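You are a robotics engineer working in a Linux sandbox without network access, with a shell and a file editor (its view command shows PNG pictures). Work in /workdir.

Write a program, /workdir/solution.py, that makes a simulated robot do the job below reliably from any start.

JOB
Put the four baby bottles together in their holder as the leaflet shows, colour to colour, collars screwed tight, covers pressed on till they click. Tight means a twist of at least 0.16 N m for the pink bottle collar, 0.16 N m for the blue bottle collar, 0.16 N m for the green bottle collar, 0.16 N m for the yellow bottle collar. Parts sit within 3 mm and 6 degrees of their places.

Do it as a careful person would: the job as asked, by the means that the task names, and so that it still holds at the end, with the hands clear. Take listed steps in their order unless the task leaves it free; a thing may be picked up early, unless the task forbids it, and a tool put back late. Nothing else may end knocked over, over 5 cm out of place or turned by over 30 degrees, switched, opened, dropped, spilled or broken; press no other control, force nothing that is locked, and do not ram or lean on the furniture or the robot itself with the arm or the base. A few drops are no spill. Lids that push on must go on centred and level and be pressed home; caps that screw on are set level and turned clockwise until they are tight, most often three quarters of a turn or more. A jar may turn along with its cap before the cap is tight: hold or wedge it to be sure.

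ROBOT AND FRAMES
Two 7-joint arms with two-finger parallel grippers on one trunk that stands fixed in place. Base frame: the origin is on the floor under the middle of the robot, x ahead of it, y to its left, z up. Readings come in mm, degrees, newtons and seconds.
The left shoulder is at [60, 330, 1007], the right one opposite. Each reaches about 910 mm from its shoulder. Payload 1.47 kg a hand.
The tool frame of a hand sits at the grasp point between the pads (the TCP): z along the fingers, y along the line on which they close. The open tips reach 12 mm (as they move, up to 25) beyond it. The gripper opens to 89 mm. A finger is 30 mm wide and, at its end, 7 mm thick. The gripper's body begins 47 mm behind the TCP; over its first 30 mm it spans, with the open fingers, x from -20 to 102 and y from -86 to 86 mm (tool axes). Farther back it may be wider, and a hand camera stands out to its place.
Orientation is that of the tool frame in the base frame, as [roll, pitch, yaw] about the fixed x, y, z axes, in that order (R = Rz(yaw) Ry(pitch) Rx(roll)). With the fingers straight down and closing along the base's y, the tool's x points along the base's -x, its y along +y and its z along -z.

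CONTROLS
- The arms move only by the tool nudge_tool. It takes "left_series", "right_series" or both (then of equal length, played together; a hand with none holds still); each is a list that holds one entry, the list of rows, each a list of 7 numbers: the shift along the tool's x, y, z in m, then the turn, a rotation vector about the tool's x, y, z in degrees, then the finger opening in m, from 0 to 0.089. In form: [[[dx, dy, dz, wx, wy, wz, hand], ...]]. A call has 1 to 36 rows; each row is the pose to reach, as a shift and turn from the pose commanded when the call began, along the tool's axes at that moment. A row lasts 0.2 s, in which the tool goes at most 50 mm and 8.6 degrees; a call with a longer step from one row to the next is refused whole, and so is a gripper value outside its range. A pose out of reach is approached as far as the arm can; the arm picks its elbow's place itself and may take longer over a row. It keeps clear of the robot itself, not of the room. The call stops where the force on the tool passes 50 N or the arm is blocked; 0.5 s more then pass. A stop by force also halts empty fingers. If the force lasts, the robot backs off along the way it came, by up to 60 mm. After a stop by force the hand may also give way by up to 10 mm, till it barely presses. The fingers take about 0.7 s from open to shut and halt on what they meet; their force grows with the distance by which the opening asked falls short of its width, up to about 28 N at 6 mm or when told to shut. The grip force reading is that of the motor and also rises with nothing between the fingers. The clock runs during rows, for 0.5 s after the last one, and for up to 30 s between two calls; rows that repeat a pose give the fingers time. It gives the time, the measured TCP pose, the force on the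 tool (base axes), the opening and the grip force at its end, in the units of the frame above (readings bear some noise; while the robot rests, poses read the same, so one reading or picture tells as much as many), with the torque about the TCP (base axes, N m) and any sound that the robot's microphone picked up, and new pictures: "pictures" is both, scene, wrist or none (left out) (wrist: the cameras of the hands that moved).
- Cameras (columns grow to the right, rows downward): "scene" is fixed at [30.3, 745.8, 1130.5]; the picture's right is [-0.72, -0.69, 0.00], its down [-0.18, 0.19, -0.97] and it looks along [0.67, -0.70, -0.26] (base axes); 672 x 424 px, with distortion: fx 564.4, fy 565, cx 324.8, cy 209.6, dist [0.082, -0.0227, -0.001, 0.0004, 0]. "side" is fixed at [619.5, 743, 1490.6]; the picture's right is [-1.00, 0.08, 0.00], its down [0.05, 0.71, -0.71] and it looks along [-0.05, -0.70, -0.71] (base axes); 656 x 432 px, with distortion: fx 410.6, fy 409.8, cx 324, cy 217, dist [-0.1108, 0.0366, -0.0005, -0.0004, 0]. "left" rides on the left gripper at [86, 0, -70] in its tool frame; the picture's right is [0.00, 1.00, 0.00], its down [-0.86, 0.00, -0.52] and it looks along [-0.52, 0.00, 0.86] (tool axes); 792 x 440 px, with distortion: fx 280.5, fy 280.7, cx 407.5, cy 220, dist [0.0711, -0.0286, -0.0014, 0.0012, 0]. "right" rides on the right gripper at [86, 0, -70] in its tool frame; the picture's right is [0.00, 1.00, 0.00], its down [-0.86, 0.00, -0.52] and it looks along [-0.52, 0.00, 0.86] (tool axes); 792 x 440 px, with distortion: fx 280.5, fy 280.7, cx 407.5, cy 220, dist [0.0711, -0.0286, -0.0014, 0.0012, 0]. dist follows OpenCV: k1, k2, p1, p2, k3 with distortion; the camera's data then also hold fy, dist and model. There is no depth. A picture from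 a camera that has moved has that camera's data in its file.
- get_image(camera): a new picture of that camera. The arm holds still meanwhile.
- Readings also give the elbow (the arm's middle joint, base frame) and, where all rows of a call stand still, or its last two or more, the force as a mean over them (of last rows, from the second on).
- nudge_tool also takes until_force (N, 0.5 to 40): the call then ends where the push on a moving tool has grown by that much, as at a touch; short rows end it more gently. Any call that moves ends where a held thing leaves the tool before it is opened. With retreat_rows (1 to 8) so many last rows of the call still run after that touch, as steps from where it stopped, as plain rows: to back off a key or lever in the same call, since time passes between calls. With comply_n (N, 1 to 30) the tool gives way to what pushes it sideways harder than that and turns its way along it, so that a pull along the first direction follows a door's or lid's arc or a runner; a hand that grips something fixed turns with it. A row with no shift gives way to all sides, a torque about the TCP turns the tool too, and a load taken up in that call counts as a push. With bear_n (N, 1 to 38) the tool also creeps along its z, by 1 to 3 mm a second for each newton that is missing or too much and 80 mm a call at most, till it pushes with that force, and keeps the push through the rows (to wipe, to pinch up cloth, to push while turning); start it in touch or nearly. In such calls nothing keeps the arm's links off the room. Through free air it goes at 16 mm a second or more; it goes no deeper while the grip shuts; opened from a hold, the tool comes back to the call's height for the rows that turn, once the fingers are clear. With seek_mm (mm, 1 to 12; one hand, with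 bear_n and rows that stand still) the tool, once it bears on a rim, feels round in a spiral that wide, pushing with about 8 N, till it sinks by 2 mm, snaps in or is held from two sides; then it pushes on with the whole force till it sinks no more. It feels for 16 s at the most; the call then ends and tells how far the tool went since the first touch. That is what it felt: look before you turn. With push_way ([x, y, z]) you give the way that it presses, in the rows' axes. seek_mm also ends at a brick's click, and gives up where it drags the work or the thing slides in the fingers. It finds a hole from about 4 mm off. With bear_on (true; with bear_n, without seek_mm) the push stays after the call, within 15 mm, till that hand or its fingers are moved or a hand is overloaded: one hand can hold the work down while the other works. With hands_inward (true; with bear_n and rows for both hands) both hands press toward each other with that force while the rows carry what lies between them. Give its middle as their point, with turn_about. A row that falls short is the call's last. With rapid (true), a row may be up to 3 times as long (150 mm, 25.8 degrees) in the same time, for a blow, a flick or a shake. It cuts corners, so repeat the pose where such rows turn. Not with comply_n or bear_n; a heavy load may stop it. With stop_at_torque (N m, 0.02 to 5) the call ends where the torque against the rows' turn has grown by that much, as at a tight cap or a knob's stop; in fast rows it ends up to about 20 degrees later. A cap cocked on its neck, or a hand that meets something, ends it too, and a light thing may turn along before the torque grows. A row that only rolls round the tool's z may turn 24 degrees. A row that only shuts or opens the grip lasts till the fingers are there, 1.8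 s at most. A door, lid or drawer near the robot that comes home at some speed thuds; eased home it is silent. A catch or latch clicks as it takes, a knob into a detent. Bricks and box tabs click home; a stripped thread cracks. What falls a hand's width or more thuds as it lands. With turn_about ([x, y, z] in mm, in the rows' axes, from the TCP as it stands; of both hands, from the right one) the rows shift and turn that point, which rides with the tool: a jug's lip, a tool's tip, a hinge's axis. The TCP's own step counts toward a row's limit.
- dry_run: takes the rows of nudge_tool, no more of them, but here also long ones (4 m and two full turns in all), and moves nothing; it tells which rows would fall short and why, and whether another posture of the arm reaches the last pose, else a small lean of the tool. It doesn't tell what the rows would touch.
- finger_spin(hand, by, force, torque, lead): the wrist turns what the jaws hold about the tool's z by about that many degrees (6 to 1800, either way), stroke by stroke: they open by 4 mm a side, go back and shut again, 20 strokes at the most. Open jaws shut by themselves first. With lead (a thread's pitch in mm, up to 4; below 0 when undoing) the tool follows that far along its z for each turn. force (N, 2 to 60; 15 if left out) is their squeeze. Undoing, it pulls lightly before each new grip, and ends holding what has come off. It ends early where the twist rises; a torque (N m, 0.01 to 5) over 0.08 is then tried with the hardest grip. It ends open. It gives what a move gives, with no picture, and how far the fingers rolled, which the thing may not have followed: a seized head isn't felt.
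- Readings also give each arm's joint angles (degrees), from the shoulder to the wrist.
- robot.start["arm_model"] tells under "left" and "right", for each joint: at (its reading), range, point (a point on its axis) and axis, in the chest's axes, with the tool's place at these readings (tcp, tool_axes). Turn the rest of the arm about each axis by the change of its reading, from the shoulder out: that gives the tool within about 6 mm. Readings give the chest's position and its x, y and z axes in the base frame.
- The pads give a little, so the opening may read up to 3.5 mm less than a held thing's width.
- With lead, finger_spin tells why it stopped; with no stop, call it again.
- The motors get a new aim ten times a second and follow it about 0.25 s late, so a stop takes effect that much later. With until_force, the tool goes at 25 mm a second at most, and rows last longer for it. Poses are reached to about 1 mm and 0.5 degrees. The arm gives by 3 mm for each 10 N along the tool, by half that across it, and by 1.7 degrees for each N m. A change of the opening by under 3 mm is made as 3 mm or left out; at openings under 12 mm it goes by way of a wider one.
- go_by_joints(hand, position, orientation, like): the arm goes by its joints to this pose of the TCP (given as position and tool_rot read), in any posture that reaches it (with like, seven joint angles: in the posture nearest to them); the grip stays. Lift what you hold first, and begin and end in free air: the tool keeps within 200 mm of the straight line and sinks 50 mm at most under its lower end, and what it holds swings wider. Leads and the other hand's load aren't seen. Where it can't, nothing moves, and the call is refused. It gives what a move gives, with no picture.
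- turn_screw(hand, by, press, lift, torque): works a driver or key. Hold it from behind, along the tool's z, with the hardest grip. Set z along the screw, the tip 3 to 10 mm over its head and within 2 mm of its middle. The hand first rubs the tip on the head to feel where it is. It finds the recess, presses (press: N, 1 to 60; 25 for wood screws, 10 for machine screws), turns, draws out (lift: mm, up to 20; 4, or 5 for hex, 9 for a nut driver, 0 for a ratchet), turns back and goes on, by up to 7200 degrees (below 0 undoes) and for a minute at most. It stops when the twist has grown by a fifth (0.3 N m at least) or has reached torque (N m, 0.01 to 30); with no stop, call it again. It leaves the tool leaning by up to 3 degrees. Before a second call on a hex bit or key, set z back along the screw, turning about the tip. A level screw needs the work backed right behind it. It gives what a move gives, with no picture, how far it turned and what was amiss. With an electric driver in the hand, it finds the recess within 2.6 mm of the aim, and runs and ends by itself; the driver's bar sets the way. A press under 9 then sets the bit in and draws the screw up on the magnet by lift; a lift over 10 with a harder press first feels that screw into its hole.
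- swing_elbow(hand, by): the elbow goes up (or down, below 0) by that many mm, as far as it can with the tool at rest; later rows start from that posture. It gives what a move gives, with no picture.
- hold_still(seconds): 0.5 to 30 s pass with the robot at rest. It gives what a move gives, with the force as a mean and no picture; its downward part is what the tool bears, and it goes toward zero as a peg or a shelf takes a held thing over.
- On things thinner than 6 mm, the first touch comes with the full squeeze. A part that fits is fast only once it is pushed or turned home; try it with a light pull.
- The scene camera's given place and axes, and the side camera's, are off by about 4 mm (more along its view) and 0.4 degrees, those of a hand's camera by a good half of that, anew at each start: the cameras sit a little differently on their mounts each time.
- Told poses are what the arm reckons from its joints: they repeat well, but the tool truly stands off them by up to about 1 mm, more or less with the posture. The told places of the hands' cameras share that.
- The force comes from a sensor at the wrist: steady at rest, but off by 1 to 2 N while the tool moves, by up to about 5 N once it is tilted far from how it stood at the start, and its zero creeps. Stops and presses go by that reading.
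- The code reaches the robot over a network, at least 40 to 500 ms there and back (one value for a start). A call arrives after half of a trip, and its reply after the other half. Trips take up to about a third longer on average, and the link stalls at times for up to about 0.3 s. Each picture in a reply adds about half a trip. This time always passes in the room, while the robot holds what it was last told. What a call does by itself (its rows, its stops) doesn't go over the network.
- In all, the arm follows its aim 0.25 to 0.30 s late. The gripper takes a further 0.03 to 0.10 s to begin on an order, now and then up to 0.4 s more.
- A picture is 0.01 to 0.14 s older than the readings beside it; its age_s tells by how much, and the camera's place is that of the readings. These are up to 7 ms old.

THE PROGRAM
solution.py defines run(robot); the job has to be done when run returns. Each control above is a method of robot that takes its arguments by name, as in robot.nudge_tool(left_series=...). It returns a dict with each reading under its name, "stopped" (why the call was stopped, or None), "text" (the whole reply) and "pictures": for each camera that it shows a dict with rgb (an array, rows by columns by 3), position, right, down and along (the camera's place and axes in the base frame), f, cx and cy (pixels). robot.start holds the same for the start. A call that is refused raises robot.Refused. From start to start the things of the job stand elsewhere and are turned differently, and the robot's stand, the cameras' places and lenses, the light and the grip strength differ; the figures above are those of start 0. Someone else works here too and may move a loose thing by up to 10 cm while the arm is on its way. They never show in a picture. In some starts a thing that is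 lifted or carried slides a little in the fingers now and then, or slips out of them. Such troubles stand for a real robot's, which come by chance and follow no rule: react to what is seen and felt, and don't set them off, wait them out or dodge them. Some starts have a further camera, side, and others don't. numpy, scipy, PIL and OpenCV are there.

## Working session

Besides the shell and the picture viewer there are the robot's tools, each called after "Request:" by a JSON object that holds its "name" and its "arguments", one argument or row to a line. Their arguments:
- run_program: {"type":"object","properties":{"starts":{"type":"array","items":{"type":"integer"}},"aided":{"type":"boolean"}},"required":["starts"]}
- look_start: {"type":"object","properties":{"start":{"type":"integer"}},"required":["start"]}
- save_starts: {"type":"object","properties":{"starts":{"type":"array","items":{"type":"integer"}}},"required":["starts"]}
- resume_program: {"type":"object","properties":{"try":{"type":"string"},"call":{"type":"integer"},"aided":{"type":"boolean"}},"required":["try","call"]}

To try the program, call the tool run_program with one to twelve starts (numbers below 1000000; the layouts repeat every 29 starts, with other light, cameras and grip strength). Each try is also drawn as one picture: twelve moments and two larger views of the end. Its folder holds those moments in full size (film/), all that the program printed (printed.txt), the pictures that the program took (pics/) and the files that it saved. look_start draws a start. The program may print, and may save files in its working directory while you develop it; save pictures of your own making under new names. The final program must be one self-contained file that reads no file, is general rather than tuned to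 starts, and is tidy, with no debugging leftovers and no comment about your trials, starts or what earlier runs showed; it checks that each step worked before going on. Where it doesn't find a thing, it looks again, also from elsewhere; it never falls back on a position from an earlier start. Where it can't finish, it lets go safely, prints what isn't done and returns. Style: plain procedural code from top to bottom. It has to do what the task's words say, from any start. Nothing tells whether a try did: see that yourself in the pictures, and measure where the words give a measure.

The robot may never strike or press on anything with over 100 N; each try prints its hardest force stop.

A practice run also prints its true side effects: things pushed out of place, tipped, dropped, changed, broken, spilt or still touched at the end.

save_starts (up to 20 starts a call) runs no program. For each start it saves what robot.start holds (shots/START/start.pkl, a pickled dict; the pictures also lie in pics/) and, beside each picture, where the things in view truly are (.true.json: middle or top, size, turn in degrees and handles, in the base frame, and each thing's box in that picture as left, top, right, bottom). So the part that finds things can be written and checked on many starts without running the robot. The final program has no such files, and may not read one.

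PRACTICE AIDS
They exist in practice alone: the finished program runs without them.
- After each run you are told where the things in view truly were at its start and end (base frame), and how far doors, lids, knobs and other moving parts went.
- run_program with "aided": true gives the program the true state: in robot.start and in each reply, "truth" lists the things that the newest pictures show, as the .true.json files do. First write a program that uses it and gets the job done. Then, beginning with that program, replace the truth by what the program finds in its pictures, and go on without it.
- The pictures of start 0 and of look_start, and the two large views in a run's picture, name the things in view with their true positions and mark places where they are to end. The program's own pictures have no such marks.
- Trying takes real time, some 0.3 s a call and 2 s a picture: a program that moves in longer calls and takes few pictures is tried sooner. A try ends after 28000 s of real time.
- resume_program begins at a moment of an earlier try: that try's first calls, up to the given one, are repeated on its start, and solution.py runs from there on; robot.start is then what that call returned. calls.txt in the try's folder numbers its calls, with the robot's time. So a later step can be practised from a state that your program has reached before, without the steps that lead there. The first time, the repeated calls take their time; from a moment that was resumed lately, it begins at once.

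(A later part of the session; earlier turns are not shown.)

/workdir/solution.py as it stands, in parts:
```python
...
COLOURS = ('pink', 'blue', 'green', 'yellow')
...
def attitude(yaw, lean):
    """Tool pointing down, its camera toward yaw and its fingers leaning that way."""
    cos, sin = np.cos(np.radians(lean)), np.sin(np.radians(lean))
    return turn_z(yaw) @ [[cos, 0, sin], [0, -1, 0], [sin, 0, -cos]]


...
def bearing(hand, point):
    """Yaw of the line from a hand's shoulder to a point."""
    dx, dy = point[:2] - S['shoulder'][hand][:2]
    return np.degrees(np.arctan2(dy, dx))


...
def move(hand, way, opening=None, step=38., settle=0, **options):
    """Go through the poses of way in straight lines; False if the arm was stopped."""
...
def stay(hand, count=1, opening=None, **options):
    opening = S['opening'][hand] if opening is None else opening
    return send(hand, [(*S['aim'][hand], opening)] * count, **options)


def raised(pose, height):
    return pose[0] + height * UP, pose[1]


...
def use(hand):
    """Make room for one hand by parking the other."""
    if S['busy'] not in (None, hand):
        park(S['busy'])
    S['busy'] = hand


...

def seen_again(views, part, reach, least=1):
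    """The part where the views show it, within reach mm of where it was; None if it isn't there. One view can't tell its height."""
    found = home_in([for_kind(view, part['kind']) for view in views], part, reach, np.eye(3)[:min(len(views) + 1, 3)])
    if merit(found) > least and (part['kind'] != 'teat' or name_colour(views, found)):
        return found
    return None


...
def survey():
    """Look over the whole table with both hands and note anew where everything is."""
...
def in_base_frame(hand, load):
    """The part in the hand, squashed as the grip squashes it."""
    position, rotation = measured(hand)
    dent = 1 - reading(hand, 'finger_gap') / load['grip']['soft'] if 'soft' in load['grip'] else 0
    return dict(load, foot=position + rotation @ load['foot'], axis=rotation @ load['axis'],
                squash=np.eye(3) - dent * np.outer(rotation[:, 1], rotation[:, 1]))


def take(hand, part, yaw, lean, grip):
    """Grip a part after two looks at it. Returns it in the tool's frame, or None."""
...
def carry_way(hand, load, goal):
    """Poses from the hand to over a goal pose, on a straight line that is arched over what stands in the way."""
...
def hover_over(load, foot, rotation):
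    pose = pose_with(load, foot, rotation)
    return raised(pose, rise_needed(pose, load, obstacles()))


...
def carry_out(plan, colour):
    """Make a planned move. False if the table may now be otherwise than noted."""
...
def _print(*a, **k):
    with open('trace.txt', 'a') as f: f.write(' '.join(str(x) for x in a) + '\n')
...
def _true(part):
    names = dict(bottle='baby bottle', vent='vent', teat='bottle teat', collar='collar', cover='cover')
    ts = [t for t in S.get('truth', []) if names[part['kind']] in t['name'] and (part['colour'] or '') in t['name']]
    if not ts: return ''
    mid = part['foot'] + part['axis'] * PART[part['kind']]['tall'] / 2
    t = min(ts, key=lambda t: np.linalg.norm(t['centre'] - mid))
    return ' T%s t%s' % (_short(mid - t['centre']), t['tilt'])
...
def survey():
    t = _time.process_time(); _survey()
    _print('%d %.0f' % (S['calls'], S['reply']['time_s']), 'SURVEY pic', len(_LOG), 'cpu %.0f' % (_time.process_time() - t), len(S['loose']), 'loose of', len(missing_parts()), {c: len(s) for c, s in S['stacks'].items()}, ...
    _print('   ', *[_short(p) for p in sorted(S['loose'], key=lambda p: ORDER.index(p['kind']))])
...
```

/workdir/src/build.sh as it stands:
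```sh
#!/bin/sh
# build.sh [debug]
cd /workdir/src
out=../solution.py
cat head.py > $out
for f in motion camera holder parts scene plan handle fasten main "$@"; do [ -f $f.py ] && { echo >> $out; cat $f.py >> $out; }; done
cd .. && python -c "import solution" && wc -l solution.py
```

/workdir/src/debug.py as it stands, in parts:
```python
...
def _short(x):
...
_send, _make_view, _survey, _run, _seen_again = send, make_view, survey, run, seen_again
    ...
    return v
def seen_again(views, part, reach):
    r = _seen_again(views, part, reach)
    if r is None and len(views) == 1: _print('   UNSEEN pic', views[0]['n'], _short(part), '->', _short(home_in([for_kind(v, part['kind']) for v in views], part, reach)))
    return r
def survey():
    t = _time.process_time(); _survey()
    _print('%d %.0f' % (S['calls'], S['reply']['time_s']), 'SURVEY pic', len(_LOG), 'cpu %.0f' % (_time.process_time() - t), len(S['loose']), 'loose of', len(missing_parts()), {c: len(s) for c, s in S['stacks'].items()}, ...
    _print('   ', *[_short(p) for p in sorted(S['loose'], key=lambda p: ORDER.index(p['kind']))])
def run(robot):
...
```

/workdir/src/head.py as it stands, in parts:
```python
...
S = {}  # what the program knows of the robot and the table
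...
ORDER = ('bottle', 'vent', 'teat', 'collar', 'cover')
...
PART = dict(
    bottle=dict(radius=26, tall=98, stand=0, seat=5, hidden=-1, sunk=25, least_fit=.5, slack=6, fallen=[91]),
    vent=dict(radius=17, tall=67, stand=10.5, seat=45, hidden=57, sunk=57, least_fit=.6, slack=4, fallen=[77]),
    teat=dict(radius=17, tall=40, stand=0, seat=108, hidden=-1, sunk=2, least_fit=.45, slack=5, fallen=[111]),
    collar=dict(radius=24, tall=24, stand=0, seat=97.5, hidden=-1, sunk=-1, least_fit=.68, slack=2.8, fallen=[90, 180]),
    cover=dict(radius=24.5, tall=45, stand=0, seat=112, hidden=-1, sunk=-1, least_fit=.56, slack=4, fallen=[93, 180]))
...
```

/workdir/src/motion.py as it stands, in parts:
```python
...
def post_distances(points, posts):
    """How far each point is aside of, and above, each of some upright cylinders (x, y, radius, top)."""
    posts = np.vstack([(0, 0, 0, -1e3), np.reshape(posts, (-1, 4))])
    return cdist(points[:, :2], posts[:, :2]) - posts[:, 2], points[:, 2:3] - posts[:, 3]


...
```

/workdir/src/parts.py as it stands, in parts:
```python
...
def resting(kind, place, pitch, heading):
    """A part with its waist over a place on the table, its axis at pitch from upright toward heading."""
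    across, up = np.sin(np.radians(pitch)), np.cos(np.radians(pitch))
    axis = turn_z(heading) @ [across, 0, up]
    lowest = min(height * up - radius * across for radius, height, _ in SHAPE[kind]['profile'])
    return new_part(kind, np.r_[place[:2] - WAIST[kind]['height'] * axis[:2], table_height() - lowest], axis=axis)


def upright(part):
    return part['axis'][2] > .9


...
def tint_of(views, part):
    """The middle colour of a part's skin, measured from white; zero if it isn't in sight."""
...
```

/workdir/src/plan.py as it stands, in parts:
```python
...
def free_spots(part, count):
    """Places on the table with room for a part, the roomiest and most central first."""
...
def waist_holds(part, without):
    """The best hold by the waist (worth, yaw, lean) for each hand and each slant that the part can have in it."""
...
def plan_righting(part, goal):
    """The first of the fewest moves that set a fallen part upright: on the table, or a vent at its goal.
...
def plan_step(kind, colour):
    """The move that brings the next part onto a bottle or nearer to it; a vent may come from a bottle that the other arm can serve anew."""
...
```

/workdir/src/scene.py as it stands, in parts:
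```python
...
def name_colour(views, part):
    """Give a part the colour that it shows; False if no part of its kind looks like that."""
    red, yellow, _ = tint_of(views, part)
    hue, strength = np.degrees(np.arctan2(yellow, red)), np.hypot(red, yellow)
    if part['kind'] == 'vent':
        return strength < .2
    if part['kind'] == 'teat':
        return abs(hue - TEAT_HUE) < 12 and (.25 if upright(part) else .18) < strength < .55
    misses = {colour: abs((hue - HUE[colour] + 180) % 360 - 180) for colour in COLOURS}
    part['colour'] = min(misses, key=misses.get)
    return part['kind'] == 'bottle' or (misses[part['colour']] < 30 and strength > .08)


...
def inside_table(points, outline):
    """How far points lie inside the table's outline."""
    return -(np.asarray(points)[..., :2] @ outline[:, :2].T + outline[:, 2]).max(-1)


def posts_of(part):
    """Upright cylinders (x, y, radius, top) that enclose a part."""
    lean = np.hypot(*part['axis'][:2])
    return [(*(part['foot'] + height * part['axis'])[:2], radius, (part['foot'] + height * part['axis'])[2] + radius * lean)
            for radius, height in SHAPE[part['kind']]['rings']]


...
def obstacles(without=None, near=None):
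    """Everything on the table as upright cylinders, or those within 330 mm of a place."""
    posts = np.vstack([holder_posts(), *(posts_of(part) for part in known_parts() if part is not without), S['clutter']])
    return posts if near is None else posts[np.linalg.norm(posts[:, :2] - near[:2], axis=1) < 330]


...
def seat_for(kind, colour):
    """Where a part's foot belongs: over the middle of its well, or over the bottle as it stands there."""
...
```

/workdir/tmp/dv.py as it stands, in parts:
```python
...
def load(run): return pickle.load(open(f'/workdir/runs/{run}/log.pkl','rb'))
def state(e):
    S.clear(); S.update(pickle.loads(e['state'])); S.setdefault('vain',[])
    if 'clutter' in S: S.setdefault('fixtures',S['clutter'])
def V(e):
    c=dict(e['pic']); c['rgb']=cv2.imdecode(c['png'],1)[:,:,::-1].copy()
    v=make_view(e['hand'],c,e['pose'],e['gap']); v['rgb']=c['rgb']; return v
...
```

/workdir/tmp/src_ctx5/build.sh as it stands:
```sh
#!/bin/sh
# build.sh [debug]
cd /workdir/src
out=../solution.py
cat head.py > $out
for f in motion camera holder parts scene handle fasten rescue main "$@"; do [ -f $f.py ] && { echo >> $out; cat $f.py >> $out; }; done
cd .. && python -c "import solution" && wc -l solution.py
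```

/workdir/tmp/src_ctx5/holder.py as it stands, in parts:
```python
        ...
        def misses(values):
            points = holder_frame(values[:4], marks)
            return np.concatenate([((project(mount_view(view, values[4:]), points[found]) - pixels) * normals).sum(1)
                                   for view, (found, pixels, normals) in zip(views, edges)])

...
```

View /workdir/tmp/o.png

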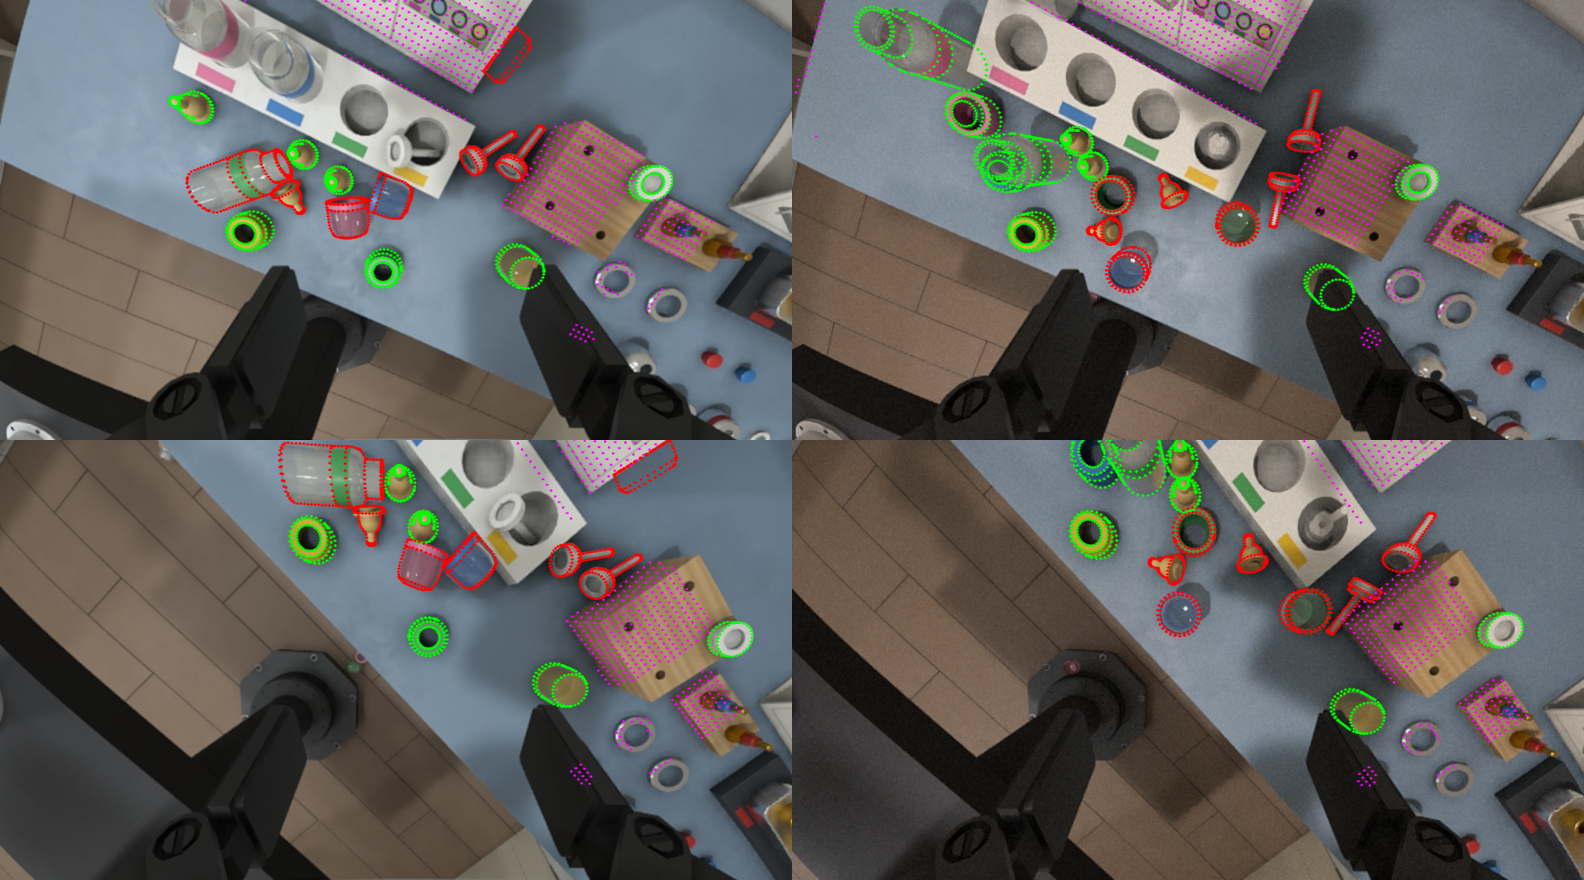

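```bash
cd /workdir && cat > tmp/r3.py <<'EOF'
exec(open('/workdir/tmp/dv.py').read())
exec(open('/workdir/src/debug.py').read().split('def _trace')[0])
for run in sys.argv[1:]:
    L=load(run); i=[i for i,e in enumerate(L) if e['tag']=='look_at/survey'][-8]
    S.clear(); S.update(pickle.load(open(f'tmp/s_{run}.pkl','rb')))
    vs=[V(e) for e in L[i:i+8]]
    print(run,[(p['kind'],p['colour'],upright(p),round(float(np.hypot(*tint_of(vs,p)[:2])),2)) for p in S['loose'] if p['kind'] in('collar','cover')])
    S['tallest']=obstacles()[:,3].max()
    for p in S['loose']:
        if not upright(p):
            t=time.process_time(); pl=plan_righting(p,seat_for(p['kind'],p['colour'] or 'green'))
            print('  %.0fs'%(time.process_time()-t),_short(pl) if pl else 'None '+_short(p)+' own %d'%len(waist_holds(p,p)))
EOF
export OMP_NUM_THREADS=1; python tmp/r3.py 027_start55 027_start57 > tmp/a.txt 2>&1 & python tmp/r3.py 027_start56 027_start58 > tmp/b.txt 2>&1; wait; cat tmp/a.txt tmp/b.txt | sed 's/np.True_/up/g; s/np.False_/dn/g'
```

```text
027_start55 [('cover', 'yellow', up, 0.36), ('collar', 'green', up, 0.37), ('collar', 'yellow', up, 0.65), ('cover', 'pink', dn, 0.23), ('cover', 'blue', dn, 0.31), ('collar', 'blue', dn, 0.17)]
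  1s plan right cover/pi(648.5 44.0 766.2)ax(-8.8 -4.7 -0.5) f0.91 (551.1 -175.1 740.9) w-4.8 take 16/60 leave 17/-30
  3s None vent/(828.6 -130.8 744.8)ax(-9.5 2.0 2.2) f0.94 own 0
  3s None vent/(808.5 -103.8 744.8)ax(-8.3 5.2 2.2) f0.89 own 0
  3s plan left bottle/gr(585.6 196.0 768.6)ax(7.2 -6.9 -0.2) f0.69 (553.1 324.9 768.6) w-5.0 take -62/20 leave -1/20
  6s plan right teat/(629.0 121.2 758.8)ax(-6.2 -6.9 -3.6) f0.62 (557.0 -295.1 758.8) w-5.7 take 54/20 leave 4/20
  6s None cover/bl(672.8 18.9 766.2)ax(1.0 -9.9 -0.5) f0.76 own 0
  6s None collar/bl(871.1 -39.9 764.7)ax(-1.7 -9.8 0.0) f0.71 own 0
027_start57 [('collar', 'yellow', up, 0.64), ('cover', 'yellow', up, 0.35), ('collar', 'pink', up, 0.32), ('cover', 'blue', dn, 0.35), ('cover', 'green', dn, 0.22), ('collar', 'green', up, 0.33), ('cover', 'pink', dn, 0.2), ('collar', 'blue', dn, 0.14)]
  5s None cover/bl(653.2 71.9 785.0)ax(0.0 0.0 -10.0) f0.97 own 0
  4s plan right cover/gr(665.6 -38.5 785.0)ax(0.0 0.0 -10.0) f0.91 (577.1 -116.0 765.3) w-6.3 take 42/60 leave 22/-30
  5s None teat/(610.1 197.8 757.9)ax(9.0 -2.6 -3.6) f0.64 own 0
  3s plan right cover/pi(597.2 21.9 765.3)ax(8.1 5.9 -0.5) f0.79 (552.5 -136.0 765.3) w-6.0 take 33/50 leave 21/50
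  5s None collar/bl(868.7 -27.3 763.8)ax(-1.0 -9.9 0.0) f0.73 own 0
  3s None vent/(624.3 -34.8 743.9)ax(-5.4 8.1 2.2) f0.64 own 0
027_start56 [('cover', 'yellow', up, 0.37), ('collar', 'yellow', up, 0.67), ('collar', 'blue', up, 0.5), ('collar', 'pink', up, 0.28), ('cover', 'blue', dn, 0.38), ('cover', 'green', dn, 0.2), ('collar', 'green', dn, 0.38)]
  6s None teat/(669.8 4.3 758.7)ax(5.2 7.7 -3.6) f0.83 own 0
  5s plan right cover/bl(569.2 20.7 785.8)ax(0.0 0.0 -10.0) f0.99 (561.5 -77.4 766.1) w-6.2 take 35/60 leave 59/-30
  5s plan left cover/gr(680.7 -73.7 785.8)ax(0.0 0.0 -10.0) f0.92 (611.5 395.3 766.1) w-6.2 take -1/60 leave 7/-30
  6s None teat/(601.2 59.2 758.7)ax(-4.7 8.1 -3.6) f0.67 own 0
  5s plan right collar/gr(642.5 78.2 765.0)ax(0.0 0.0 -10.0) f1.01 (566.7 -195.9 764.6) w-7.3 take 19/50 leave 31/-40
  3s None vent/(859.6 -89.8 744.7)ax(-9.5 -2.0 2.2) f0.86 own 0
  4s None vent/(695.7 -123.8 744.7)ax(9.2 3.3 2.2) f0.77 own 0
027_start58 [('cover', 'yellow', up, 0.36), ('collar', 'yellow', up, 0.61), ('collar', 'pink', up, 0.31), ('collar', 'green', up, 0.34), ('cover', 'pink', dn, 0.24), ('cover', 'green', dn, 0.18), ('cover', 'blue', dn, 0.36)]
  1s plan right cover/pi(600.3 -143.2 767.1)ax(1.0 9.9 -0.5) f0.80 (562.8 -165.1 741.8) w-5.3 take 99/-30 leave 18/60
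  2s None vent/(693.2 52.6 745.7)ax(-3.7 -9.0 2.2) f0.77 own 0
  4s None cover/gr(620.4 -31.2 767.1)ax(3.1 9.5 -0.5) f0.68 own 0
  4s plan right cover/bl(510.4 -73.9 767.1)ax(9.1 4.1 -0.5) f0.67 (545.5 234.9 767.1) w-4.4 take 30/20 leave 33/20
```

```bash
cd /workdir && python - <<'EOF'
def sub(f, a, b):
    p=f'/workdir/src/{f}.py'; s=open(p).read(); assert s.count(a)==1,(p,a,s.count(a)); open(p,'w').write(s.replace(a,b))
sub('scene', "(misses[part['colour']] < 30 and strength > .08)", "(misses[part['colour']] < 30 and strength > (.21 if part['kind'] == 'collar' else .08))")
EOF
cat > tmp/r4.py <<'EOF'
exec(open('/workdir/tmp/dv.py').read())
exec(open('/workdir/src/debug.py').read().split('def _trace')[0])
import glob
rng=np.random.default_rng(int(sys.argv[1]))
for run in sorted(glob.glob('runs/026_start*'))[int(sys.argv[1])::2]:
    L=load(run[5:]); idx=[i for i,e in enumerate(L) if e['tag']=='bring_near/g']
    for i in rng.choice(idx,8,replace=False):
        state(L[i-1]); before=S['loose']; state(L[i])
        gone=[p for p in before if not any(np.allclose(p['foot'],q['foot']) for q in S['loose'])]
        if not gone: continue
        g=gone[0]; kind=g['kind']; col=g['colour'] or next(c for c,s in S['stacks'].items() if len(s)==ORDER.index(kind))
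        goal=seat_for(kind,col)
        for _ in range(200):
            at=g['foot']+(goal-g['foot'])*rng.uniform(0,.8)+rng.normal(0,45,3)
            p=resting(kind,at,rng.choice(PART[kind]['fallen']),rng.uniform(0,360)); p['colour']=g['colour']
            ps=np.array(posts_of(p)); room=np.minimum(post_distances(ps,obstacles())[0].min(1),inside_table(ps,S['outline']))
            if np.all(room>ps[:,2]-3): break
        else: continue
        S['loose'].append(p); S['tallest']=obstacles()[:,3].max()
        pl=plan_righting(p,goal)
        late=''
        if not pl:
            own=len(waist_holds(p,p)); S['loose']=[q for q in S['loose'] if q is p or q['colour']==col]
            late='own %d late %s'%(own,bool(plan_righting(p,goal)))
        print(_short(pl) if pl else 'None '+_short(p),late,flush=True)
EOF
export OMP_NUM_THREADS=1; python tmp/r4.py 0 > tmp/a.txt 2>&1 & python tmp/r4.py 1 > tmp/b.txt 2>&1; wait; cat tmp/a.txt tmp/b.txt | grep -c plan; cat tmp/a.txt tmp/b.txt | grep -v plan | sort;  cat tmp/a.txt tmp/b.txt | grep plan | sed 's/(.*)ax/ ax/' | sort -k3 | cut -c6-110 | awk 'NR%3==0'
```

```text
69
None bottle/pi(762.7 321.2 768.8)ax(-9.8 -1.9 -0.2) own 0 late False
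None bottle/ye(673.0 318.6 768.3)ax(-5.8 -8.2 -0.2) own 0 late True
None bottle/ye(714.9 393.9 767.5)ax(10.0 -0.4 -0.2) own 0 late True
None collar/pi(577.2 4.6 765.3)ax(-10.0 -0.9 0.0) own 0 late True
None teat/(589.9 158.8 758.7)ax(5.6 -7.5 -3.6) own 0 late True
None teat/(594.5 -80.3 757.6)ax(6.3 -6.9 -3.6) own 0 late True
None teat/(762.3 -85.3 757.7)ax(7.5 -5.5 -3.6) own 0 late False
None vent/(650.1 -195.7 744.2)ax(5.1 8.3 2.2) own 0 late False
None vent/(651.0 -252.6 744.5)ax(6.6 7.2 2.2) own 0 late False
None vent/(657.5 142.4 745.4)ax(3.5 -9.1 2.2) own 0 late False
None vent/(679.1 -54.2 744.9)ax(6.1 -7.6 2.2) own 0 late True
None vent/(704.5 -162.5 743.6)ax(6.4 7.3 2.2) own 0 late False
None vent/(713.9 -226.7 744.6)ax(9.7 -0.0 2.2) own 0 late False
None vent/(746.5 -92.8 743.7)ax(8.9 4.0 2.2) own 0 late False
None vent/(800.2 -116.3 743.6)ax(8.9 3.9 2.2) own 0 late False
None vent/(803.0 3.0 744.7)ax(3.0 -9.3 2.2) own 0 late False
None vent/(826.3 -137.4 745.0)ax(4.7 -8.5 2.2) own 0 late False
None vent/(829.6 2.0 744.6)ax(-0.8 -9.7 2.2) own 0 late False
None vent/(847.4 -155.3 745.0)ax(-0.7 9.7 2.2) own 0 late False
None vent/(848.1 -103.3 744.2)ax(-8.8 4.1 2.2) own 0 late False
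None vent/(855.8 -133.6 744.5)ax(-9.7 0.9 2.2) own 0 late False
None vent/(861.7 -253.2 744.6)ax(-9.0 3.8 2.2) own 0 late False
None vent/(919.6 -147.0 745.0)ax(-8.2 -5.3 2.2) own 0 late False
right bottle/bl ax(-6.4 -7.7 -0.2) (572.2 -186.1 741.5) w-3.3 take 46/60 leave -0/-30 
left bottle/bl ax(3.6 9.3 -0.2) (620.8 305.0 741.1) w-4.3 take 61/-30 leave -3/60 
left bottle/gr ax(7.1 -7.0 -0.2) (542.2 344.6 767.5) w-5.6 take -45/10 leave 2/10 
left bottle/pi ax(8.3 -5.5 -0.2) (542.8 314.6 768.6) w-3.6 take -26/20 leave -2/20 
left bottle/ye ax(8.7 -5.0 -0.2) (659.9 5.2 768.5) w-10.5 take -38/0 leave -108/0 
left collar/gr ax(-4.8 8.8 0.0) (550.5 134.4 740.6) w-3.7 take -45/60 leave -22/-30 
left collar/pi ax(-0.0 -0.0 -10.0) (568.3 304.6 764.7) w-4.8 take -18/50 leave -3/-40 
left collar/ye ax(-9.2 -3.8 0.0) (550.7 334.8 739.7) w-3.4 take 15/50 leave 1/-40 
left collar/ye ax(3.2 9.5 0.0) (551.2 314.5 740.3) w-4.6 take -102/50 leave -2/-40 
left cover/bl ax(0.0 0.0 -10.0) (598.8 215.1 766.1) w-5.5 take -41/60 leave -28/-30 
right cover/bl ax(6.6 7.5 -0.5) (563.7 175.0 766.1) w-4.4 take 49/20 leave 29/20 
left cover/gr ax(0.0 -0.0 -10.0) (588.2 194.9 765.9) w-5.3 take -28/60 leave -30/-30 
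right cover/gr ax(4.4 -9.0 -0.5) (552.2 3.9 741.5) w-5.7 take -68/-30 leave 34/60 
left cover/pi ax(-0.0 0.0 -10.0) (598.0 264.8 765.0) w-7.6 take -41/50 leave 25/-40 
right cover/ye ax(-0.7 -10.0 -0.5) (551.5 -145.0 740.7) w-5.3 take 81/50 leave -27/-40 
right cover/ye ax(0.0 -0.0 -10.0) (577.9 -165.2 766.5) w-5.7 take 16/60 leave 34/-30 
right cover/ye ax(0.0 0.0 -10.0) (607.9 -104.6 766.3) w-6.4 take 16/60 leave -26/-30 
left teat/ ax(-7.4 5.7 -3.6) (542.2 353.9 741.5) w-3.3 take -33/50 leave 3/-40 
right teat/ ax(2.7 -8.9 -3.6) (540.5 -225.6 740.6) w-5.8 take 96/50 leave 12/-40 
left teat/ ax(8.0 -4.8 -3.6) (574.7 345.4 758.9) w-2.7 take -29/20 leave 2/20 
left teat/ ax(9.0 -2.3 -3.6) (565.0 324.6 758.8) w-2.8 take -24/20 leave -1/20 
right vent/ ax(-8.0 -5.5 2.2) (542.2 75.3 745.4) w-6.4 take 28/17 leave 88/17 
right vent/ ax(9.7 -0.6 2.2) (541.5 -46.3 744.6) w-15.5 take 5/23 leave 95/23 
```

```bash
cd /workdir && cat > tmp/drops2.py <<'EOF'

def assemble():
    if 'tested' in S: return
    S['tested'] = 1
    S['tries'] = dict.fromkeys(product(ORDER, COLOURS), 0)
    survey()
    rng = np.random.default_rng(int(abs(S['holder'][0]) * 1e4) % 100000)
    for kind, colour in [('bottle', 'green'), ('vent', 'green'), ('teat', 'green'), ('collar', 'blue'), ('cover', 'blue')]:
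        if kind == 'vent' and not S['stacks']['green']: continue
        for _ in range(2):
            plan = plan_step(kind, colour)
            if not plan or 'depth' in plan['grip']: break
            hand = plan['hand']; use(hand)
            load = S['load'] = take(hand, plan['part'], *plan['take'], plan['grip'])
            if not load:
                survey(); continue
            spots = free_spots(load, 5)
            spot = min(spots, key=lambda s: np.linalg.norm(s - S['shoulder'][hand]) + rng.uniform(0, 150))
            tilt = dict(bottle=30, vent=30, teat=0, collar=0, cover=0)[kind]
            rot = attitude(bearing(hand, spot) + rng.uniform(-60, 60), plan['take'][1] + tilt)
            if kind in ('teat', 'collar'): rot = attitude(bearing(hand, spot) + rng.uniform(-40, 40), plan['take'][1] - 62)
            if kind in ('teat', 'collar'): spot = min(free_spots(load, 16), key=lambda s: np.linalg.norm(s - S['shoulder'][hand]) + rng.uniform(0, 60))
            hover = raised(hover_over(load, spot, rot), 45 if kind == 'cover' else 0)
            move(hand, carry_way(hand, load, hover), step=25)
            _print('DROP', kind, colour, _short(in_base_frame(hand, load)))
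            stay(hand, 4, opening=89)
            move(hand, [raised(S['aim'][hand], 60)])
            break
        survey()
        for _ in range(4):
            fallen = [p for p in S['loose'] if not upright(p) and p['kind'] == kind]
            if not fallen: break
            _print('FALLEN', _short(fallen[0]), _true(fallen[0]))
            S['tallest'] = obstacles()[:, 3].max()
            plan = plan_righting(fallen[0], seat_for(kind, colour))
            _print('RIGHTING', _short(plan))
            if not plan: break
            if not carry_out(plan, colour): survey()
        if kind == 'bottle':
            plan = plan_step(kind, colour)
            if plan and not carry_out(plan, colour): survey()
EOF
src/build.sh debug && cat tmp/drops2.py >> solution.py && python -c "import solution"
```

```text
1449 solution.py
```

Request:
{"name": "run_program", "arguments": {
  "starts": [59,60,61,62],
  "aided": true
}}

```text
start 59: the program crashed; ended at 89 s after 26 calls; force stops 0; side effects: none; picture: runs/028_start59/film.png
truly, at the start (base frame, mm): pink baby bottle middle [685.0, 295.0, 789.0], turned -106.0 degrees; vent tube middle [768.0, -163.0, 784.0], turned -115.0 degrees; bottle teat middle [682.0, 226.0, 760.0], turned -75.0 degrees; blue baby bottle middle [616.0, 396.0, 789.0], turned -98.0 degrees; vent tube middle [740.0, -223.0, 784.0], turned -115.0 degrees; bottle teat middle [669.0, 132.0, 760.0], turned -88.0 degrees; green baby bottle middle [569.0, 299.0, 789.0], turned -78.0 degrees; vent tube middle [828.0, -191.0, 784.0], turned -115.0 degrees; bottle teat middle [671.0, 76.0, 760.0], turned -92.0 degrees; yellow baby bottle middle [722.0, 404.0, 789.0], turned -61.0 degrees; vent tube middle [800.0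, -251.0, 784.0], turned -115.0 degrees; bottle teat middle [647.0, -11.0, 760.0], turned -103.0 degrees; pink bottle collar middle [568.0, 69.0, 752.0], turned -89.0 degrees; pink teat cover middle [650.0, -88.0, 762.0], turned -82.0 degrees; blue bottle collar middle [589.0, 213.0, 752.0], turned -96.0 degrees; blue teat cover middle [570.0, -122.0, 762.0], turned -70.0 degrees
truly, at the end (base frame, mm): pink baby bottle middle [685.0, 295.0, 789.0], turned -106.0 degrees; vent tube middle [768.0, -163.0, 784.0], turned -115.0 degrees; bottle teat middle [682.0, 226.0, 760.0], turned -75.0 degrees; blue baby bottle middle [616.0, 396.0, 789.0], turned -98.0 degrees; vent tube middle [740.0, -223.0, 784.0], turned -115.0 degrees; bottle teat middle [669.0, 132.0, 760.0], turned -88.0 degrees; green baby bottle middle [569.0, 299.0, 789.0], turned -78.0 degrees; vent tube middle [828.0, -191.0, 784.0], turned -115.0 degrees; bottle teat middle [671.0, 76.0, 760.0], turned -92.0 degrees; yellow baby bottle middle [722.0, 404.0, 789.0], turned -61.0 degrees; vent tube middle [800.0, -251.0, 784.0], turned -115.0 degrees; bottle teat middle [647.0, -11.0, 760.0], turned -103.0 degrees; pink bottle collar middle [568.0, 69.0, 752.0], turned -89.0 degrees; pink teat cover middle [650.0, -88.0, 762.0], turned -82.0 degrees; blue bottle collar middle [589.0, 213.0, 752.0], turned -96.0 degrees; blue teat cover middle [570.0, -122.0, 762.0], turned -70.0 degrees
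Traceback (most recent call last):
  File "solution.py", line 1435, in run
    try: _run(robot)
         ~~~~^^^^^^^
  File "solution.py", line 1372, in run
    assemble()
    ~~~~~~~~^^
  File "solution.py", line 1455, in assemble
    survey()
    ~~~~~~^^
  File "solution.py", line 1431, in survey
    t = _time.process_time(); _survey()
                              ~~~~~~~^^
  File "solution.py", line 836, in survey
    read_stack(views, colour)
    ~~~~~~~~~~^^^^^^^^^^^^^^^
  File "solution.py", line 799, in read_stack
    found = seen_again(views, seated_part(ORDER[level - 1], colour), 6, .8 if level == len(stack) else 1)
TypeError: seen_again() takes 3 positional arguments but 4 were given

start 60: the program crashed; ended at 80 s after 26 calls; force stops 0; side effects: none; picture: runs/028_start60/film.png
truly, at the start (base frame, mm): pink baby bottle middle [709.0, 316.0, 789.0], turned -71.0 degrees; vent tube middle [717.0, -166.0, 784.0], turned -79.0 degrees; bottle teat middle [637.0, 260.0, 760.0], turned -75.0 degrees; blue baby bottle middle [600.0, 412.0, 789.0], turned -88.0 degrees; vent tube middle [729.0, -231.0, 784.0], turned -79.0 degrees; bottle teat middle [636.0, 196.0, 760.0], turned -112.0 degrees; green baby bottle middle [566.0, 325.0, 789.0], turned -79.0 degrees; vent tube middle [781.0, -154.0, 784.0], turned -79.0 degrees; bottle teat middle [648.0, 45.0, 760.0], turned -79.0 degrees; yellow baby bottle middle [696.0, 397.0, 789.0], turned -76.0 degrees; vent tube middle [794.0, -218.0, 784.0], turned -79.0 degrees; bottle teat middle [676.0, -66.0, 760.0], turned -108.0 degrees; pink bottle collar middle [553.0, 69.0, 752.0], turned -83.0 degrees; pink teat cover middle [645.0, -129.0, 762.0], turned -90.0 degrees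; blue bottle collar middle [565.0, 215.0, 752.0], turned -76.0 degrees; blue teat cover middle [564.0, -99.0, 762.0], turned -89.0 degrees
truly, at the end (base frame, mm): pink baby bottle middle [709.0, 316.0, 789.0], turned -71.0 degrees; vent tube middle [717.0, -166.0, 784.0], turned -79.0 degrees; bottle teat middle [637.0, 260.0, 760.0], turned -75.0 degrees; blue baby bottle middle [600.0, 412.0, 789.0], turned -88.0 degrees; vent tube middle [729.0, -231.0, 784.0], turned -79.0 degrees; bottle teat middle [636.0, 196.0, 760.0], turned -112.0 degrees; green baby bottle middle [566.0, 325.0, 789.0], turned -79.0 degrees; vent tube middle [781.0, -154.0, 784.0], turned -79.0 degrees; bottle teat middle [648.0, 45.0, 760.0], turned -79.0 degrees; yellow baby bottle middle [696.0, 397.0, 789.0], turned -76.0 degrees; vent tube middle [794.0, -218.0, 784.0], turned -79.0 degrees; bottle teat middle [676.0, -66.0, 760.0], turned -108.0 degrees; pink bottle collar middle [553.0, 69.0, 752.0], turned -83.0 degrees; pink teat cover middle [645.0, -129.0, 762.0], turned -90.0 degrees; blue bottle collar middle [565.0, 215.0, 752.0], turned -76.0 degrees; blue teat cover middle [564.0, -99.0, 762.0], turned -89.0 degrees
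Traceback (most recent call last):
  File "solution.py", line 1435, in run
    try: _run(robot)
         ~~~~^^^^^^^
  File "solution.py", line 1372, in run
    assemble()
    ~~~~~~~~^^
  File "solution.py", line 1455, in assemble
    survey()
    ~~~~~~^^
  File "solution.py", line 1431, in survey
    t = _time.process_time(); _survey()
                              ~~~~~~~^^
  File "solution.py", line 836, in survey
    read_stack(views, colour)
    ~~~~~~~~~~^^^^^^^^^^^^^^^
  File "solution.py", line 799, in read_stack
    found = seen_again(views, seated_part(ORDER[level - 1], colour), 6, .8 if level == len(stack) else 1)
TypeError: seen_again() takes 3 positional arguments but 4 were given

start 61: the program crashed; ended at 90 s after 26 calls; force stops 0; side effects: none; picture: runs/028_start61/film.png
truly, at the start (base frame, mm): pink baby bottle middle [719.0, 319.0, 789.0], turned -93.0 degrees; vent tube middle [724.0, -135.0, 784.0], turned -88.0 degrees; bottle teat middle [644.0, 227.0, 760.0], turned -92.0 degrees; blue baby bottle middle [562.0, 420.0, 789.0], turned -88.0 degrees; vent tube middle [727.0, -201.0, 784.0], turned -88.0 degrees; bottle teat middle [678.0, 153.0, 760.0], turned -91.0 degrees; green baby bottle middle [626.0, 321.0, 789.0], turned -89.0 degrees; vent tube middle [790.0, -132.0, 784.0], turned -88.0 degrees; bottle teat middle [657.0, 47.0, 760.0], turned -97.0 degrees; yellow baby bottle middle [671.0, 428.0, 789.0], turned -90.0 degrees; vent tube middle [793.0, -198.0, 784.0], turned -88.0 degrees; bottle teat middle [666.0, -24.0, 760.0], turned -81.0 degrees; pink bottle collar middle [571.0, 60.0, 752.0], turned -97.0 degrees; pink teat cover middle [647.0, -108.0, 762.0], turned -114.0 degrees;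 blue bottle collar middle [567.0, 248.0, 752.0], turned -97.0 degrees; blue teat cover middle [567.0, -131.0, 762.0], turned -90.0 degrees
truly, at the end (base frame, mm): pink baby bottle middle [719.0, 319.0, 789.0], turned -93.0 degrees; vent tube middle [724.0, -135.0, 784.0], turned -88.0 degrees; bottle teat middle [644.0, 227.0, 760.0], turned -92.0 degrees; blue baby bottle middle [562.0, 420.0, 789.0], turned -88.0 degrees; vent tube middle [727.0, -201.0, 784.0], turned -88.0 degrees; bottle teat middle [678.0, 153.0, 760.0], turned -91.0 degrees; green baby bottle middle [626.0, 321.0, 789.0], turned -89.0 degrees; vent tube middle [790.0, -132.0, 784.0], turned -88.0 degrees; bottle teat middle [657.0, 47.0, 760.0], turned -97.0 degrees; yellow baby bottle middle [671.0, 428.0, 789.0], turned -90.0 degrees; vent tube middle [793.0, -198.0, 784.0], turned -88.0 degrees; bottle teat middle [666.0, -24.0, 760.0], turned -81.0 degrees; pink bottle collar middle [571.0, 60.0, 752.0], turned -97.0 degrees; pink teat cover middle [647.0, -108.0, 762.0], turned -114.0 degrees; blue bottle collar middle [567.0, 248.0, 752.0], turned -97.0 degrees; blue teat cover middle [567.0, -131.0, 762.0], turned -90.0 degrees
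Traceback (most recent call last):
  File "solution.py", line 1435, in run
    try: _run(robot)
         ~~~~^^^^^^^
  File "solution.py", line 1372, in run
    assemble()
    ~~~~~~~~^^
  File "solution.py", line 1455, in assemble
    survey()
    ~~~~~~^^
  File "solution.py", line 1431, in survey
    t = _time.process_time(); _survey()
                              ~~~~~~~^^
  File "solution.py", line 836, in survey
    read_stack(views, colour)
    ~~~~~~~~~~^^^^^^^^^^^^^^^
  File "solution.py", line 799, in read_stack
    found = seen_again(views, seated_part(ORDER[level - 1], colour), 6, .8 if level == len(stack) else 1)
TypeError: seen_again() takes 3 positional arguments but 4 were given

start 62: the program crashed; ended at 87 s after 26 calls; force stops 0; side effects: none; picture: runs/028_start62/film.png
truly, at the start (base frame, mm): pink baby bottle middle [732.0, 299.0, 789.0], turned -75.0 degrees; vent tube middle [734.0, -153.0, 784.0], turned -75.0 degrees; bottle teat middle [649.0, 248.0, 760.0], turned -80.0 degrees; blue baby bottle middle [625.0, 408.0, 789.0], turned -80.0 degrees; vent tube middle [751.0, -216.0, 784.0], turned -75.0 degrees; bottle teat middle [679.0, 173.0, 760.0], turned -109.0 degrees; green baby bottle middle [635.0, 319.0, 789.0], turned -61.0 degrees; vent tube middle [798.0, -135.0, 784.0], turned -75.0 degrees; bottle teat middle [655.0, 71.0, 760.0], turned -69.0 degrees; yellow baby bottle middle [768.0, 401.0, 789.0], turned -69.0 degrees; vent tube middle [815.0, -199.0, 784.0], turned -75.0 degrees; bottle teat middle [650.0, -8.0, 760.0], turned -79.0 degrees; pink bottle collar middle [588.0, 70.0, 752.0], turned -82.0 degrees; pink teat cover middle [656.0, -116.0, 762.0], turned -73.0 degrees; blue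 bottle collar middle [548.0, 212.0, 752.0], turned -82.0 degrees; blue teat cover middle [563.0, -122.0, 762.0], turned -88.0 degrees
truly, at the end (base frame, mm): pink baby bottle middle [732.0, 299.0, 789.0], turned -75.0 degrees; vent tube middle [734.0, -153.0, 784.0], turned -75.0 degrees; bottle teat middle [649.0, 248.0, 760.0], turned -80.0 degrees; blue baby bottle middle [625.0, 408.0, 789.0], turned -80.0 degrees; vent tube middle [751.0, -216.0, 784.0], turned -75.0 degrees; bottle teat middle [679.0, 173.0, 760.0], turned -109.0 degrees; green baby bottle middle [635.0, 319.0, 789.0], turned -61.0 degrees; vent tube middle [798.0, -135.0, 784.0], turned -75.0 degrees; bottle teat middle [655.0, 71.0, 760.0], turned -69.0 degrees; yellow baby bottle middle [768.0, 401.0, 789.0], turned -69.0 degrees; vent tube middle [815.0, -199.0, 784.0], turned -75.0 degrees; bottle teat middle [650.0, -8.0, 760.0], turned -79.0 degrees; pink bottle collar middle [588.0, 70.0, 752.0], turned -82.0 degrees; pink teat cover middle [656.0, -116.0, 762.0], turned -73.0 degrees; blue bottle collar middle [548.0, 212.0, 752.0], turned -82.0 degrees; blue teat cover middle [563.0, -122.0, 762.0], turned -88.0 degrees
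Traceback (most recent call last):
  File "solution.py", line 1435, in run
    try: _run(robot)
         ~~~~^^^^^^^
  File "solution.py", line 1372, in run
    assemble()
    ~~~~~~~~^^
  File "solution.py", line 1455, in assemble
    survey()
    ~~~~~~^^
  File "solution.py", line 1431, in survey
    t = _time.process_time(); _survey()
                              ~~~~~~~^^
  File "solution.py", line 836, in survey
    read_stack(views, colour)
    ~~~~~~~~~~^^^^^^^^^^^^^^^
  File "solution.py", line 799, in read_stack
    found = seen_again(views, seated_part(ORDER[level - 1], colour), 6, .8 if level == len(stack) else 1)
TypeError: seen_again() takes 3 positional arguments but 4 were given
```

```bash
cd /workdir && python - <<'EOF'
p='/workdir/src/debug.py'; s=open(p).read()
s=s.replace("def seen_again(views, part, reach):\n    r = _seen_again(views, part, reach)","def seen_again(views, part, reach, least=1):\n    r = _seen_again(views, part, reach, least)")
s=s.replace("(S['calls'], S['reply']['time_s']), 'SURVEY pic'","(S.get('calls', 0), S['reply']['time_s']), 'SURVEY pic'")
s=s.replace("    _print('   ', *[_short(p) for p in sorted(S['loose'], key=lambda p: ORDER.index(p['kind']))])","    _print('    LOOSE', *[_short(p) for p in sorted(S['loose'], key=lambda p: ORDER.index(p['kind']))])")
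open(p,'w').write(s)
EOF
src/build.sh debug && cat tmp/drops2.py >> solution.py && python -c "import solution"; python -m pyflakes solution.py 2>&1 | head; cat > tmp/undef.py <<'EOF'
# crude check: global names that functions use but that don't exist, and call arities
import ast,sys,builtins,inspect,importlib.util,dis
sys.path.insert(0,'/workdir'); import solution as m
def codes(c):
    yield c
    for k in c.co_consts:
        if hasattr(k,'co_code'): yield from codes(k)
src=open('/workdir/solution.py').read()
used=set()
for c in codes(compile(src,'s','exec')):
    for i in dis.get_instructions(c):
        if i.opname in('LOAD_GLOBAL','LOAD_NAME'):
            used.add(i.argval)
            if not hasattr(m,i.argval) and not hasattr(builtins,i.argval): print('undefined',i.argval,c.co_name)
print('unused',[n for n in vars(m) if n not in used and not n.startswith('__')])
for n in ast.walk(ast.parse(src)):
    if isinstance(n,ast.Call) and isinstance(n.func,ast.Name) and inspect.isfunction(getattr(m,n.func.id,None)) and not any(isinstance(a,ast.Starred) for a in n.args) and all(k.arg for k in n.keywords):
        try: inspect.signature(getattr(m,n.func.id)).bind(*n.args,**{k.arg:0 for k in n.keywords})
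        except TypeError as e: print('arity',n.func.id,n.lineno,e)
EOF
python tmp/undef.py; src/build.sh; python tmp/undef.py; src/build.sh debug && cat tmp/drops2.py >> solution.py
```

```text
1449 solution.py
python3.13: No module named pyflakes
unused []
1376 solution.py
unused ['run']
1449 solution.py
```

Request:
{"name": "run_program", "arguments": {
  "starts": [59,60],
  "aided": true
}}

```text
start 59: the program ran to its end; ended at 1052 s after 241 calls; force stops 0; side effects: none; picture: runs/029_start59/film.png
truly, at the start (base frame, mm): pink baby bottle middle [685.0, 295.0, 789.0], turned -106.0 degrees; vent tube middle [768.0, -163.0, 784.0], turned -115.0 degrees; bottle teat middle [682.0, 226.0, 760.0], turned -75.0 degrees; blue baby bottle middle [616.0, 396.0, 789.0], turned -98.0 degrees; vent tube middle [740.0, -223.0, 784.0], turned -115.0 degrees; bottle teat middle [669.0, 132.0, 760.0], turned -88.0 degrees; green baby bottle middle [569.0, 299.0, 789.0], turned -78.0 degrees; vent tube middle [828.0, -191.0, 784.0], turned -115.0 degrees; bottle teat middle [671.0, 76.0, 760.0], turned -92.0 degrees; yellow baby bottle middle [722.0, 404.0, 789.0], turned -61.0 degrees; vent tube middle [800.0, -251.0, 784.0], turned -115.0 degrees; bottle teat middle [647.0, -11.0, 760.0], turned -103.0 degrees; pink bottle collar middle [568.0, 69.0, 752.0], turned -89.0 degrees; pink teat cover middle [650.0, -88.0, 762.0], turned -82.0 degrees; blue bottle collar middle [589.0, 213.0, 752.0], turned -96.0 degrees; blue teat cover middle [570.0, -122.0, 762.0], turned -70.0 degrees
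truly, at the end (base frame, mm): pink baby bottle middle [685.0, 295.0, 789.0], turned -106.0 degrees; vent tube middle [611.0, 35.0, 751.0], turned 116.0 degrees; bottle teat middle [682.0, 226.0, 760.0], turned -75.0 degrees; blue baby bottle middle [616.0, 396.0, 789.0], turned -98.0 degrees; vent tube middle [740.0, -223.0, 784.0], turned -115.0 degrees; bottle teat middle [669.0, 132.0, 760.0], turned -88.0 degrees; green baby bottle middle [751.0, 65.0, 794.0], turned -69.0 degrees; vent tube middle [828.0, -191.0, 784.0], turned -115.0 degrees; bottle teat middle [671.0, 76.0, 760.0], turned -92.0 degrees; yellow baby bottle middle [722.0, 404.0, 789.0], turned -61.0 degrees; vent tube middle [800.0, -251.0, 784.0], turned -115.0 degrees; bottle teat middle [639.0, 318.0, 760.0], turned -69.0 degrees; pink bottle collar middle [568.0, 69.0, 752.0], turned -89.0 degrees; pink teat cover middle [650.0, -88.0, 762.0], turned -82.0 degrees; blue bottle collar middle [573.0, 240.0, 752.0], turned -68.0 degrees; blue teat cover middle [570.0, -122.0, 762.0], turned -70.0 degrees
Not done - pink bottle: bottle, vent, teat, collar, cover not put on; blue bottle: bottle, vent, teat, collar, cover not put on; green bottle: vent, teat, collar, cover not put on; yellow bottle: bottle, vent, teat, collar, cover not put on

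start 60: the program ran to its end; ended at 832 s after 204 calls; force stops 0; side effects: none; picture: runs/029_start60/film.png
truly, at the start (base frame, mm): pink baby bottle middle [709.0, 316.0, 789.0], turned -71.0 degrees; vent tube middle [717.0, -166.0, 784.0], turned -79.0 degrees; bottle teat middle [637.0, 260.0, 760.0], turned -75.0 degrees; blue baby bottle middle [600.0, 412.0, 789.0], turned -88.0 degrees; vent tube middle [729.0, -231.0, 784.0], turned -79.0 degrees; bottle teat middle [636.0, 196.0, 760.0], turned -112.0 degrees; green baby bottle middle [566.0, 325.0, 789.0], turned -79.0 degrees; vent tube middle [781.0, -154.0, 784.0], turned -79.0 degrees; bottle teat middle [648.0, 45.0, 760.0], turned -79.0 degrees; yellow baby bottle middle [696.0, 397.0, 789.0], turned -76.0 degrees; vent tube middle [794.0, -218.0, 784.0], turned -79.0 degrees; bottle teat middle [676.0, -66.0, 760.0], turned -108.0 degrees; pink bottle collar middle [553.0, 69.0, 752.0], turned -83.0 degrees; pink teat cover middle [645.0, -129.0, 762.0], turned -90.0 degrees; blue bottle collar middle [565.0, 215.0, 752.0], turned -76.0 degrees; blue teat cover middle [564.0, -99.0, 762.0], turned -89.0 degrees
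truly, at the end (base frame, mm): pink baby bottle middle [709.0, 316.0, 789.0], turned -71.0 degrees; vent tube middle [717.0, -166.0, 784.0], turned -79.0 degrees; bottle teat middle [637.0, 260.0, 760.0], turned -75.0 degrees; blue baby bottle middle [601.0, 413.0, 789.0], turned -87.0 degrees; vent tube middle [729.0, -231.0, 784.0], turned -79.0 degrees; bottle teat middle [636.0, 196.0, 760.0], turned -112.0 degrees; green baby bottle middle [752.0, 66.0, 794.0], turned -109.0 degrees; vent tube middle [649.0, -46.0, 751.0], turned 7.0 degrees; bottle teat middle [595.0, 320.0, 760.0], turned 77.0 degrees; yellow baby bottle middle [696.0, 397.0, 789.0], turned -76.0 degrees; vent tube middle [794.0, -218.0, 784.0], turned -79.0 degrees; bottle teat middle [679.0, -66.0, 760.0], turned -108.0 degrees; pink bottle collar middle [553.0, 69.0, 752.0], turned -83.0 degrees; pink teat cover middle [645.0, -129.0, 762.0], turned -90.0 degrees; blue bottle collar middle [550.0, 246.0, 752.0], turned -80.0 degrees; blue teat cover middle [614.0, -10.0, 764.0], turned 11.0 degrees
Not done - pink bottle: bottle, vent, teat, collar, cover not put on; blue bottle: bottle, vent, teat, collar, cover not put on; green bottle: vent, teat, collar, cover not put on; yellow bottle: bottle, vent, teat, collar, cover not put on
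```

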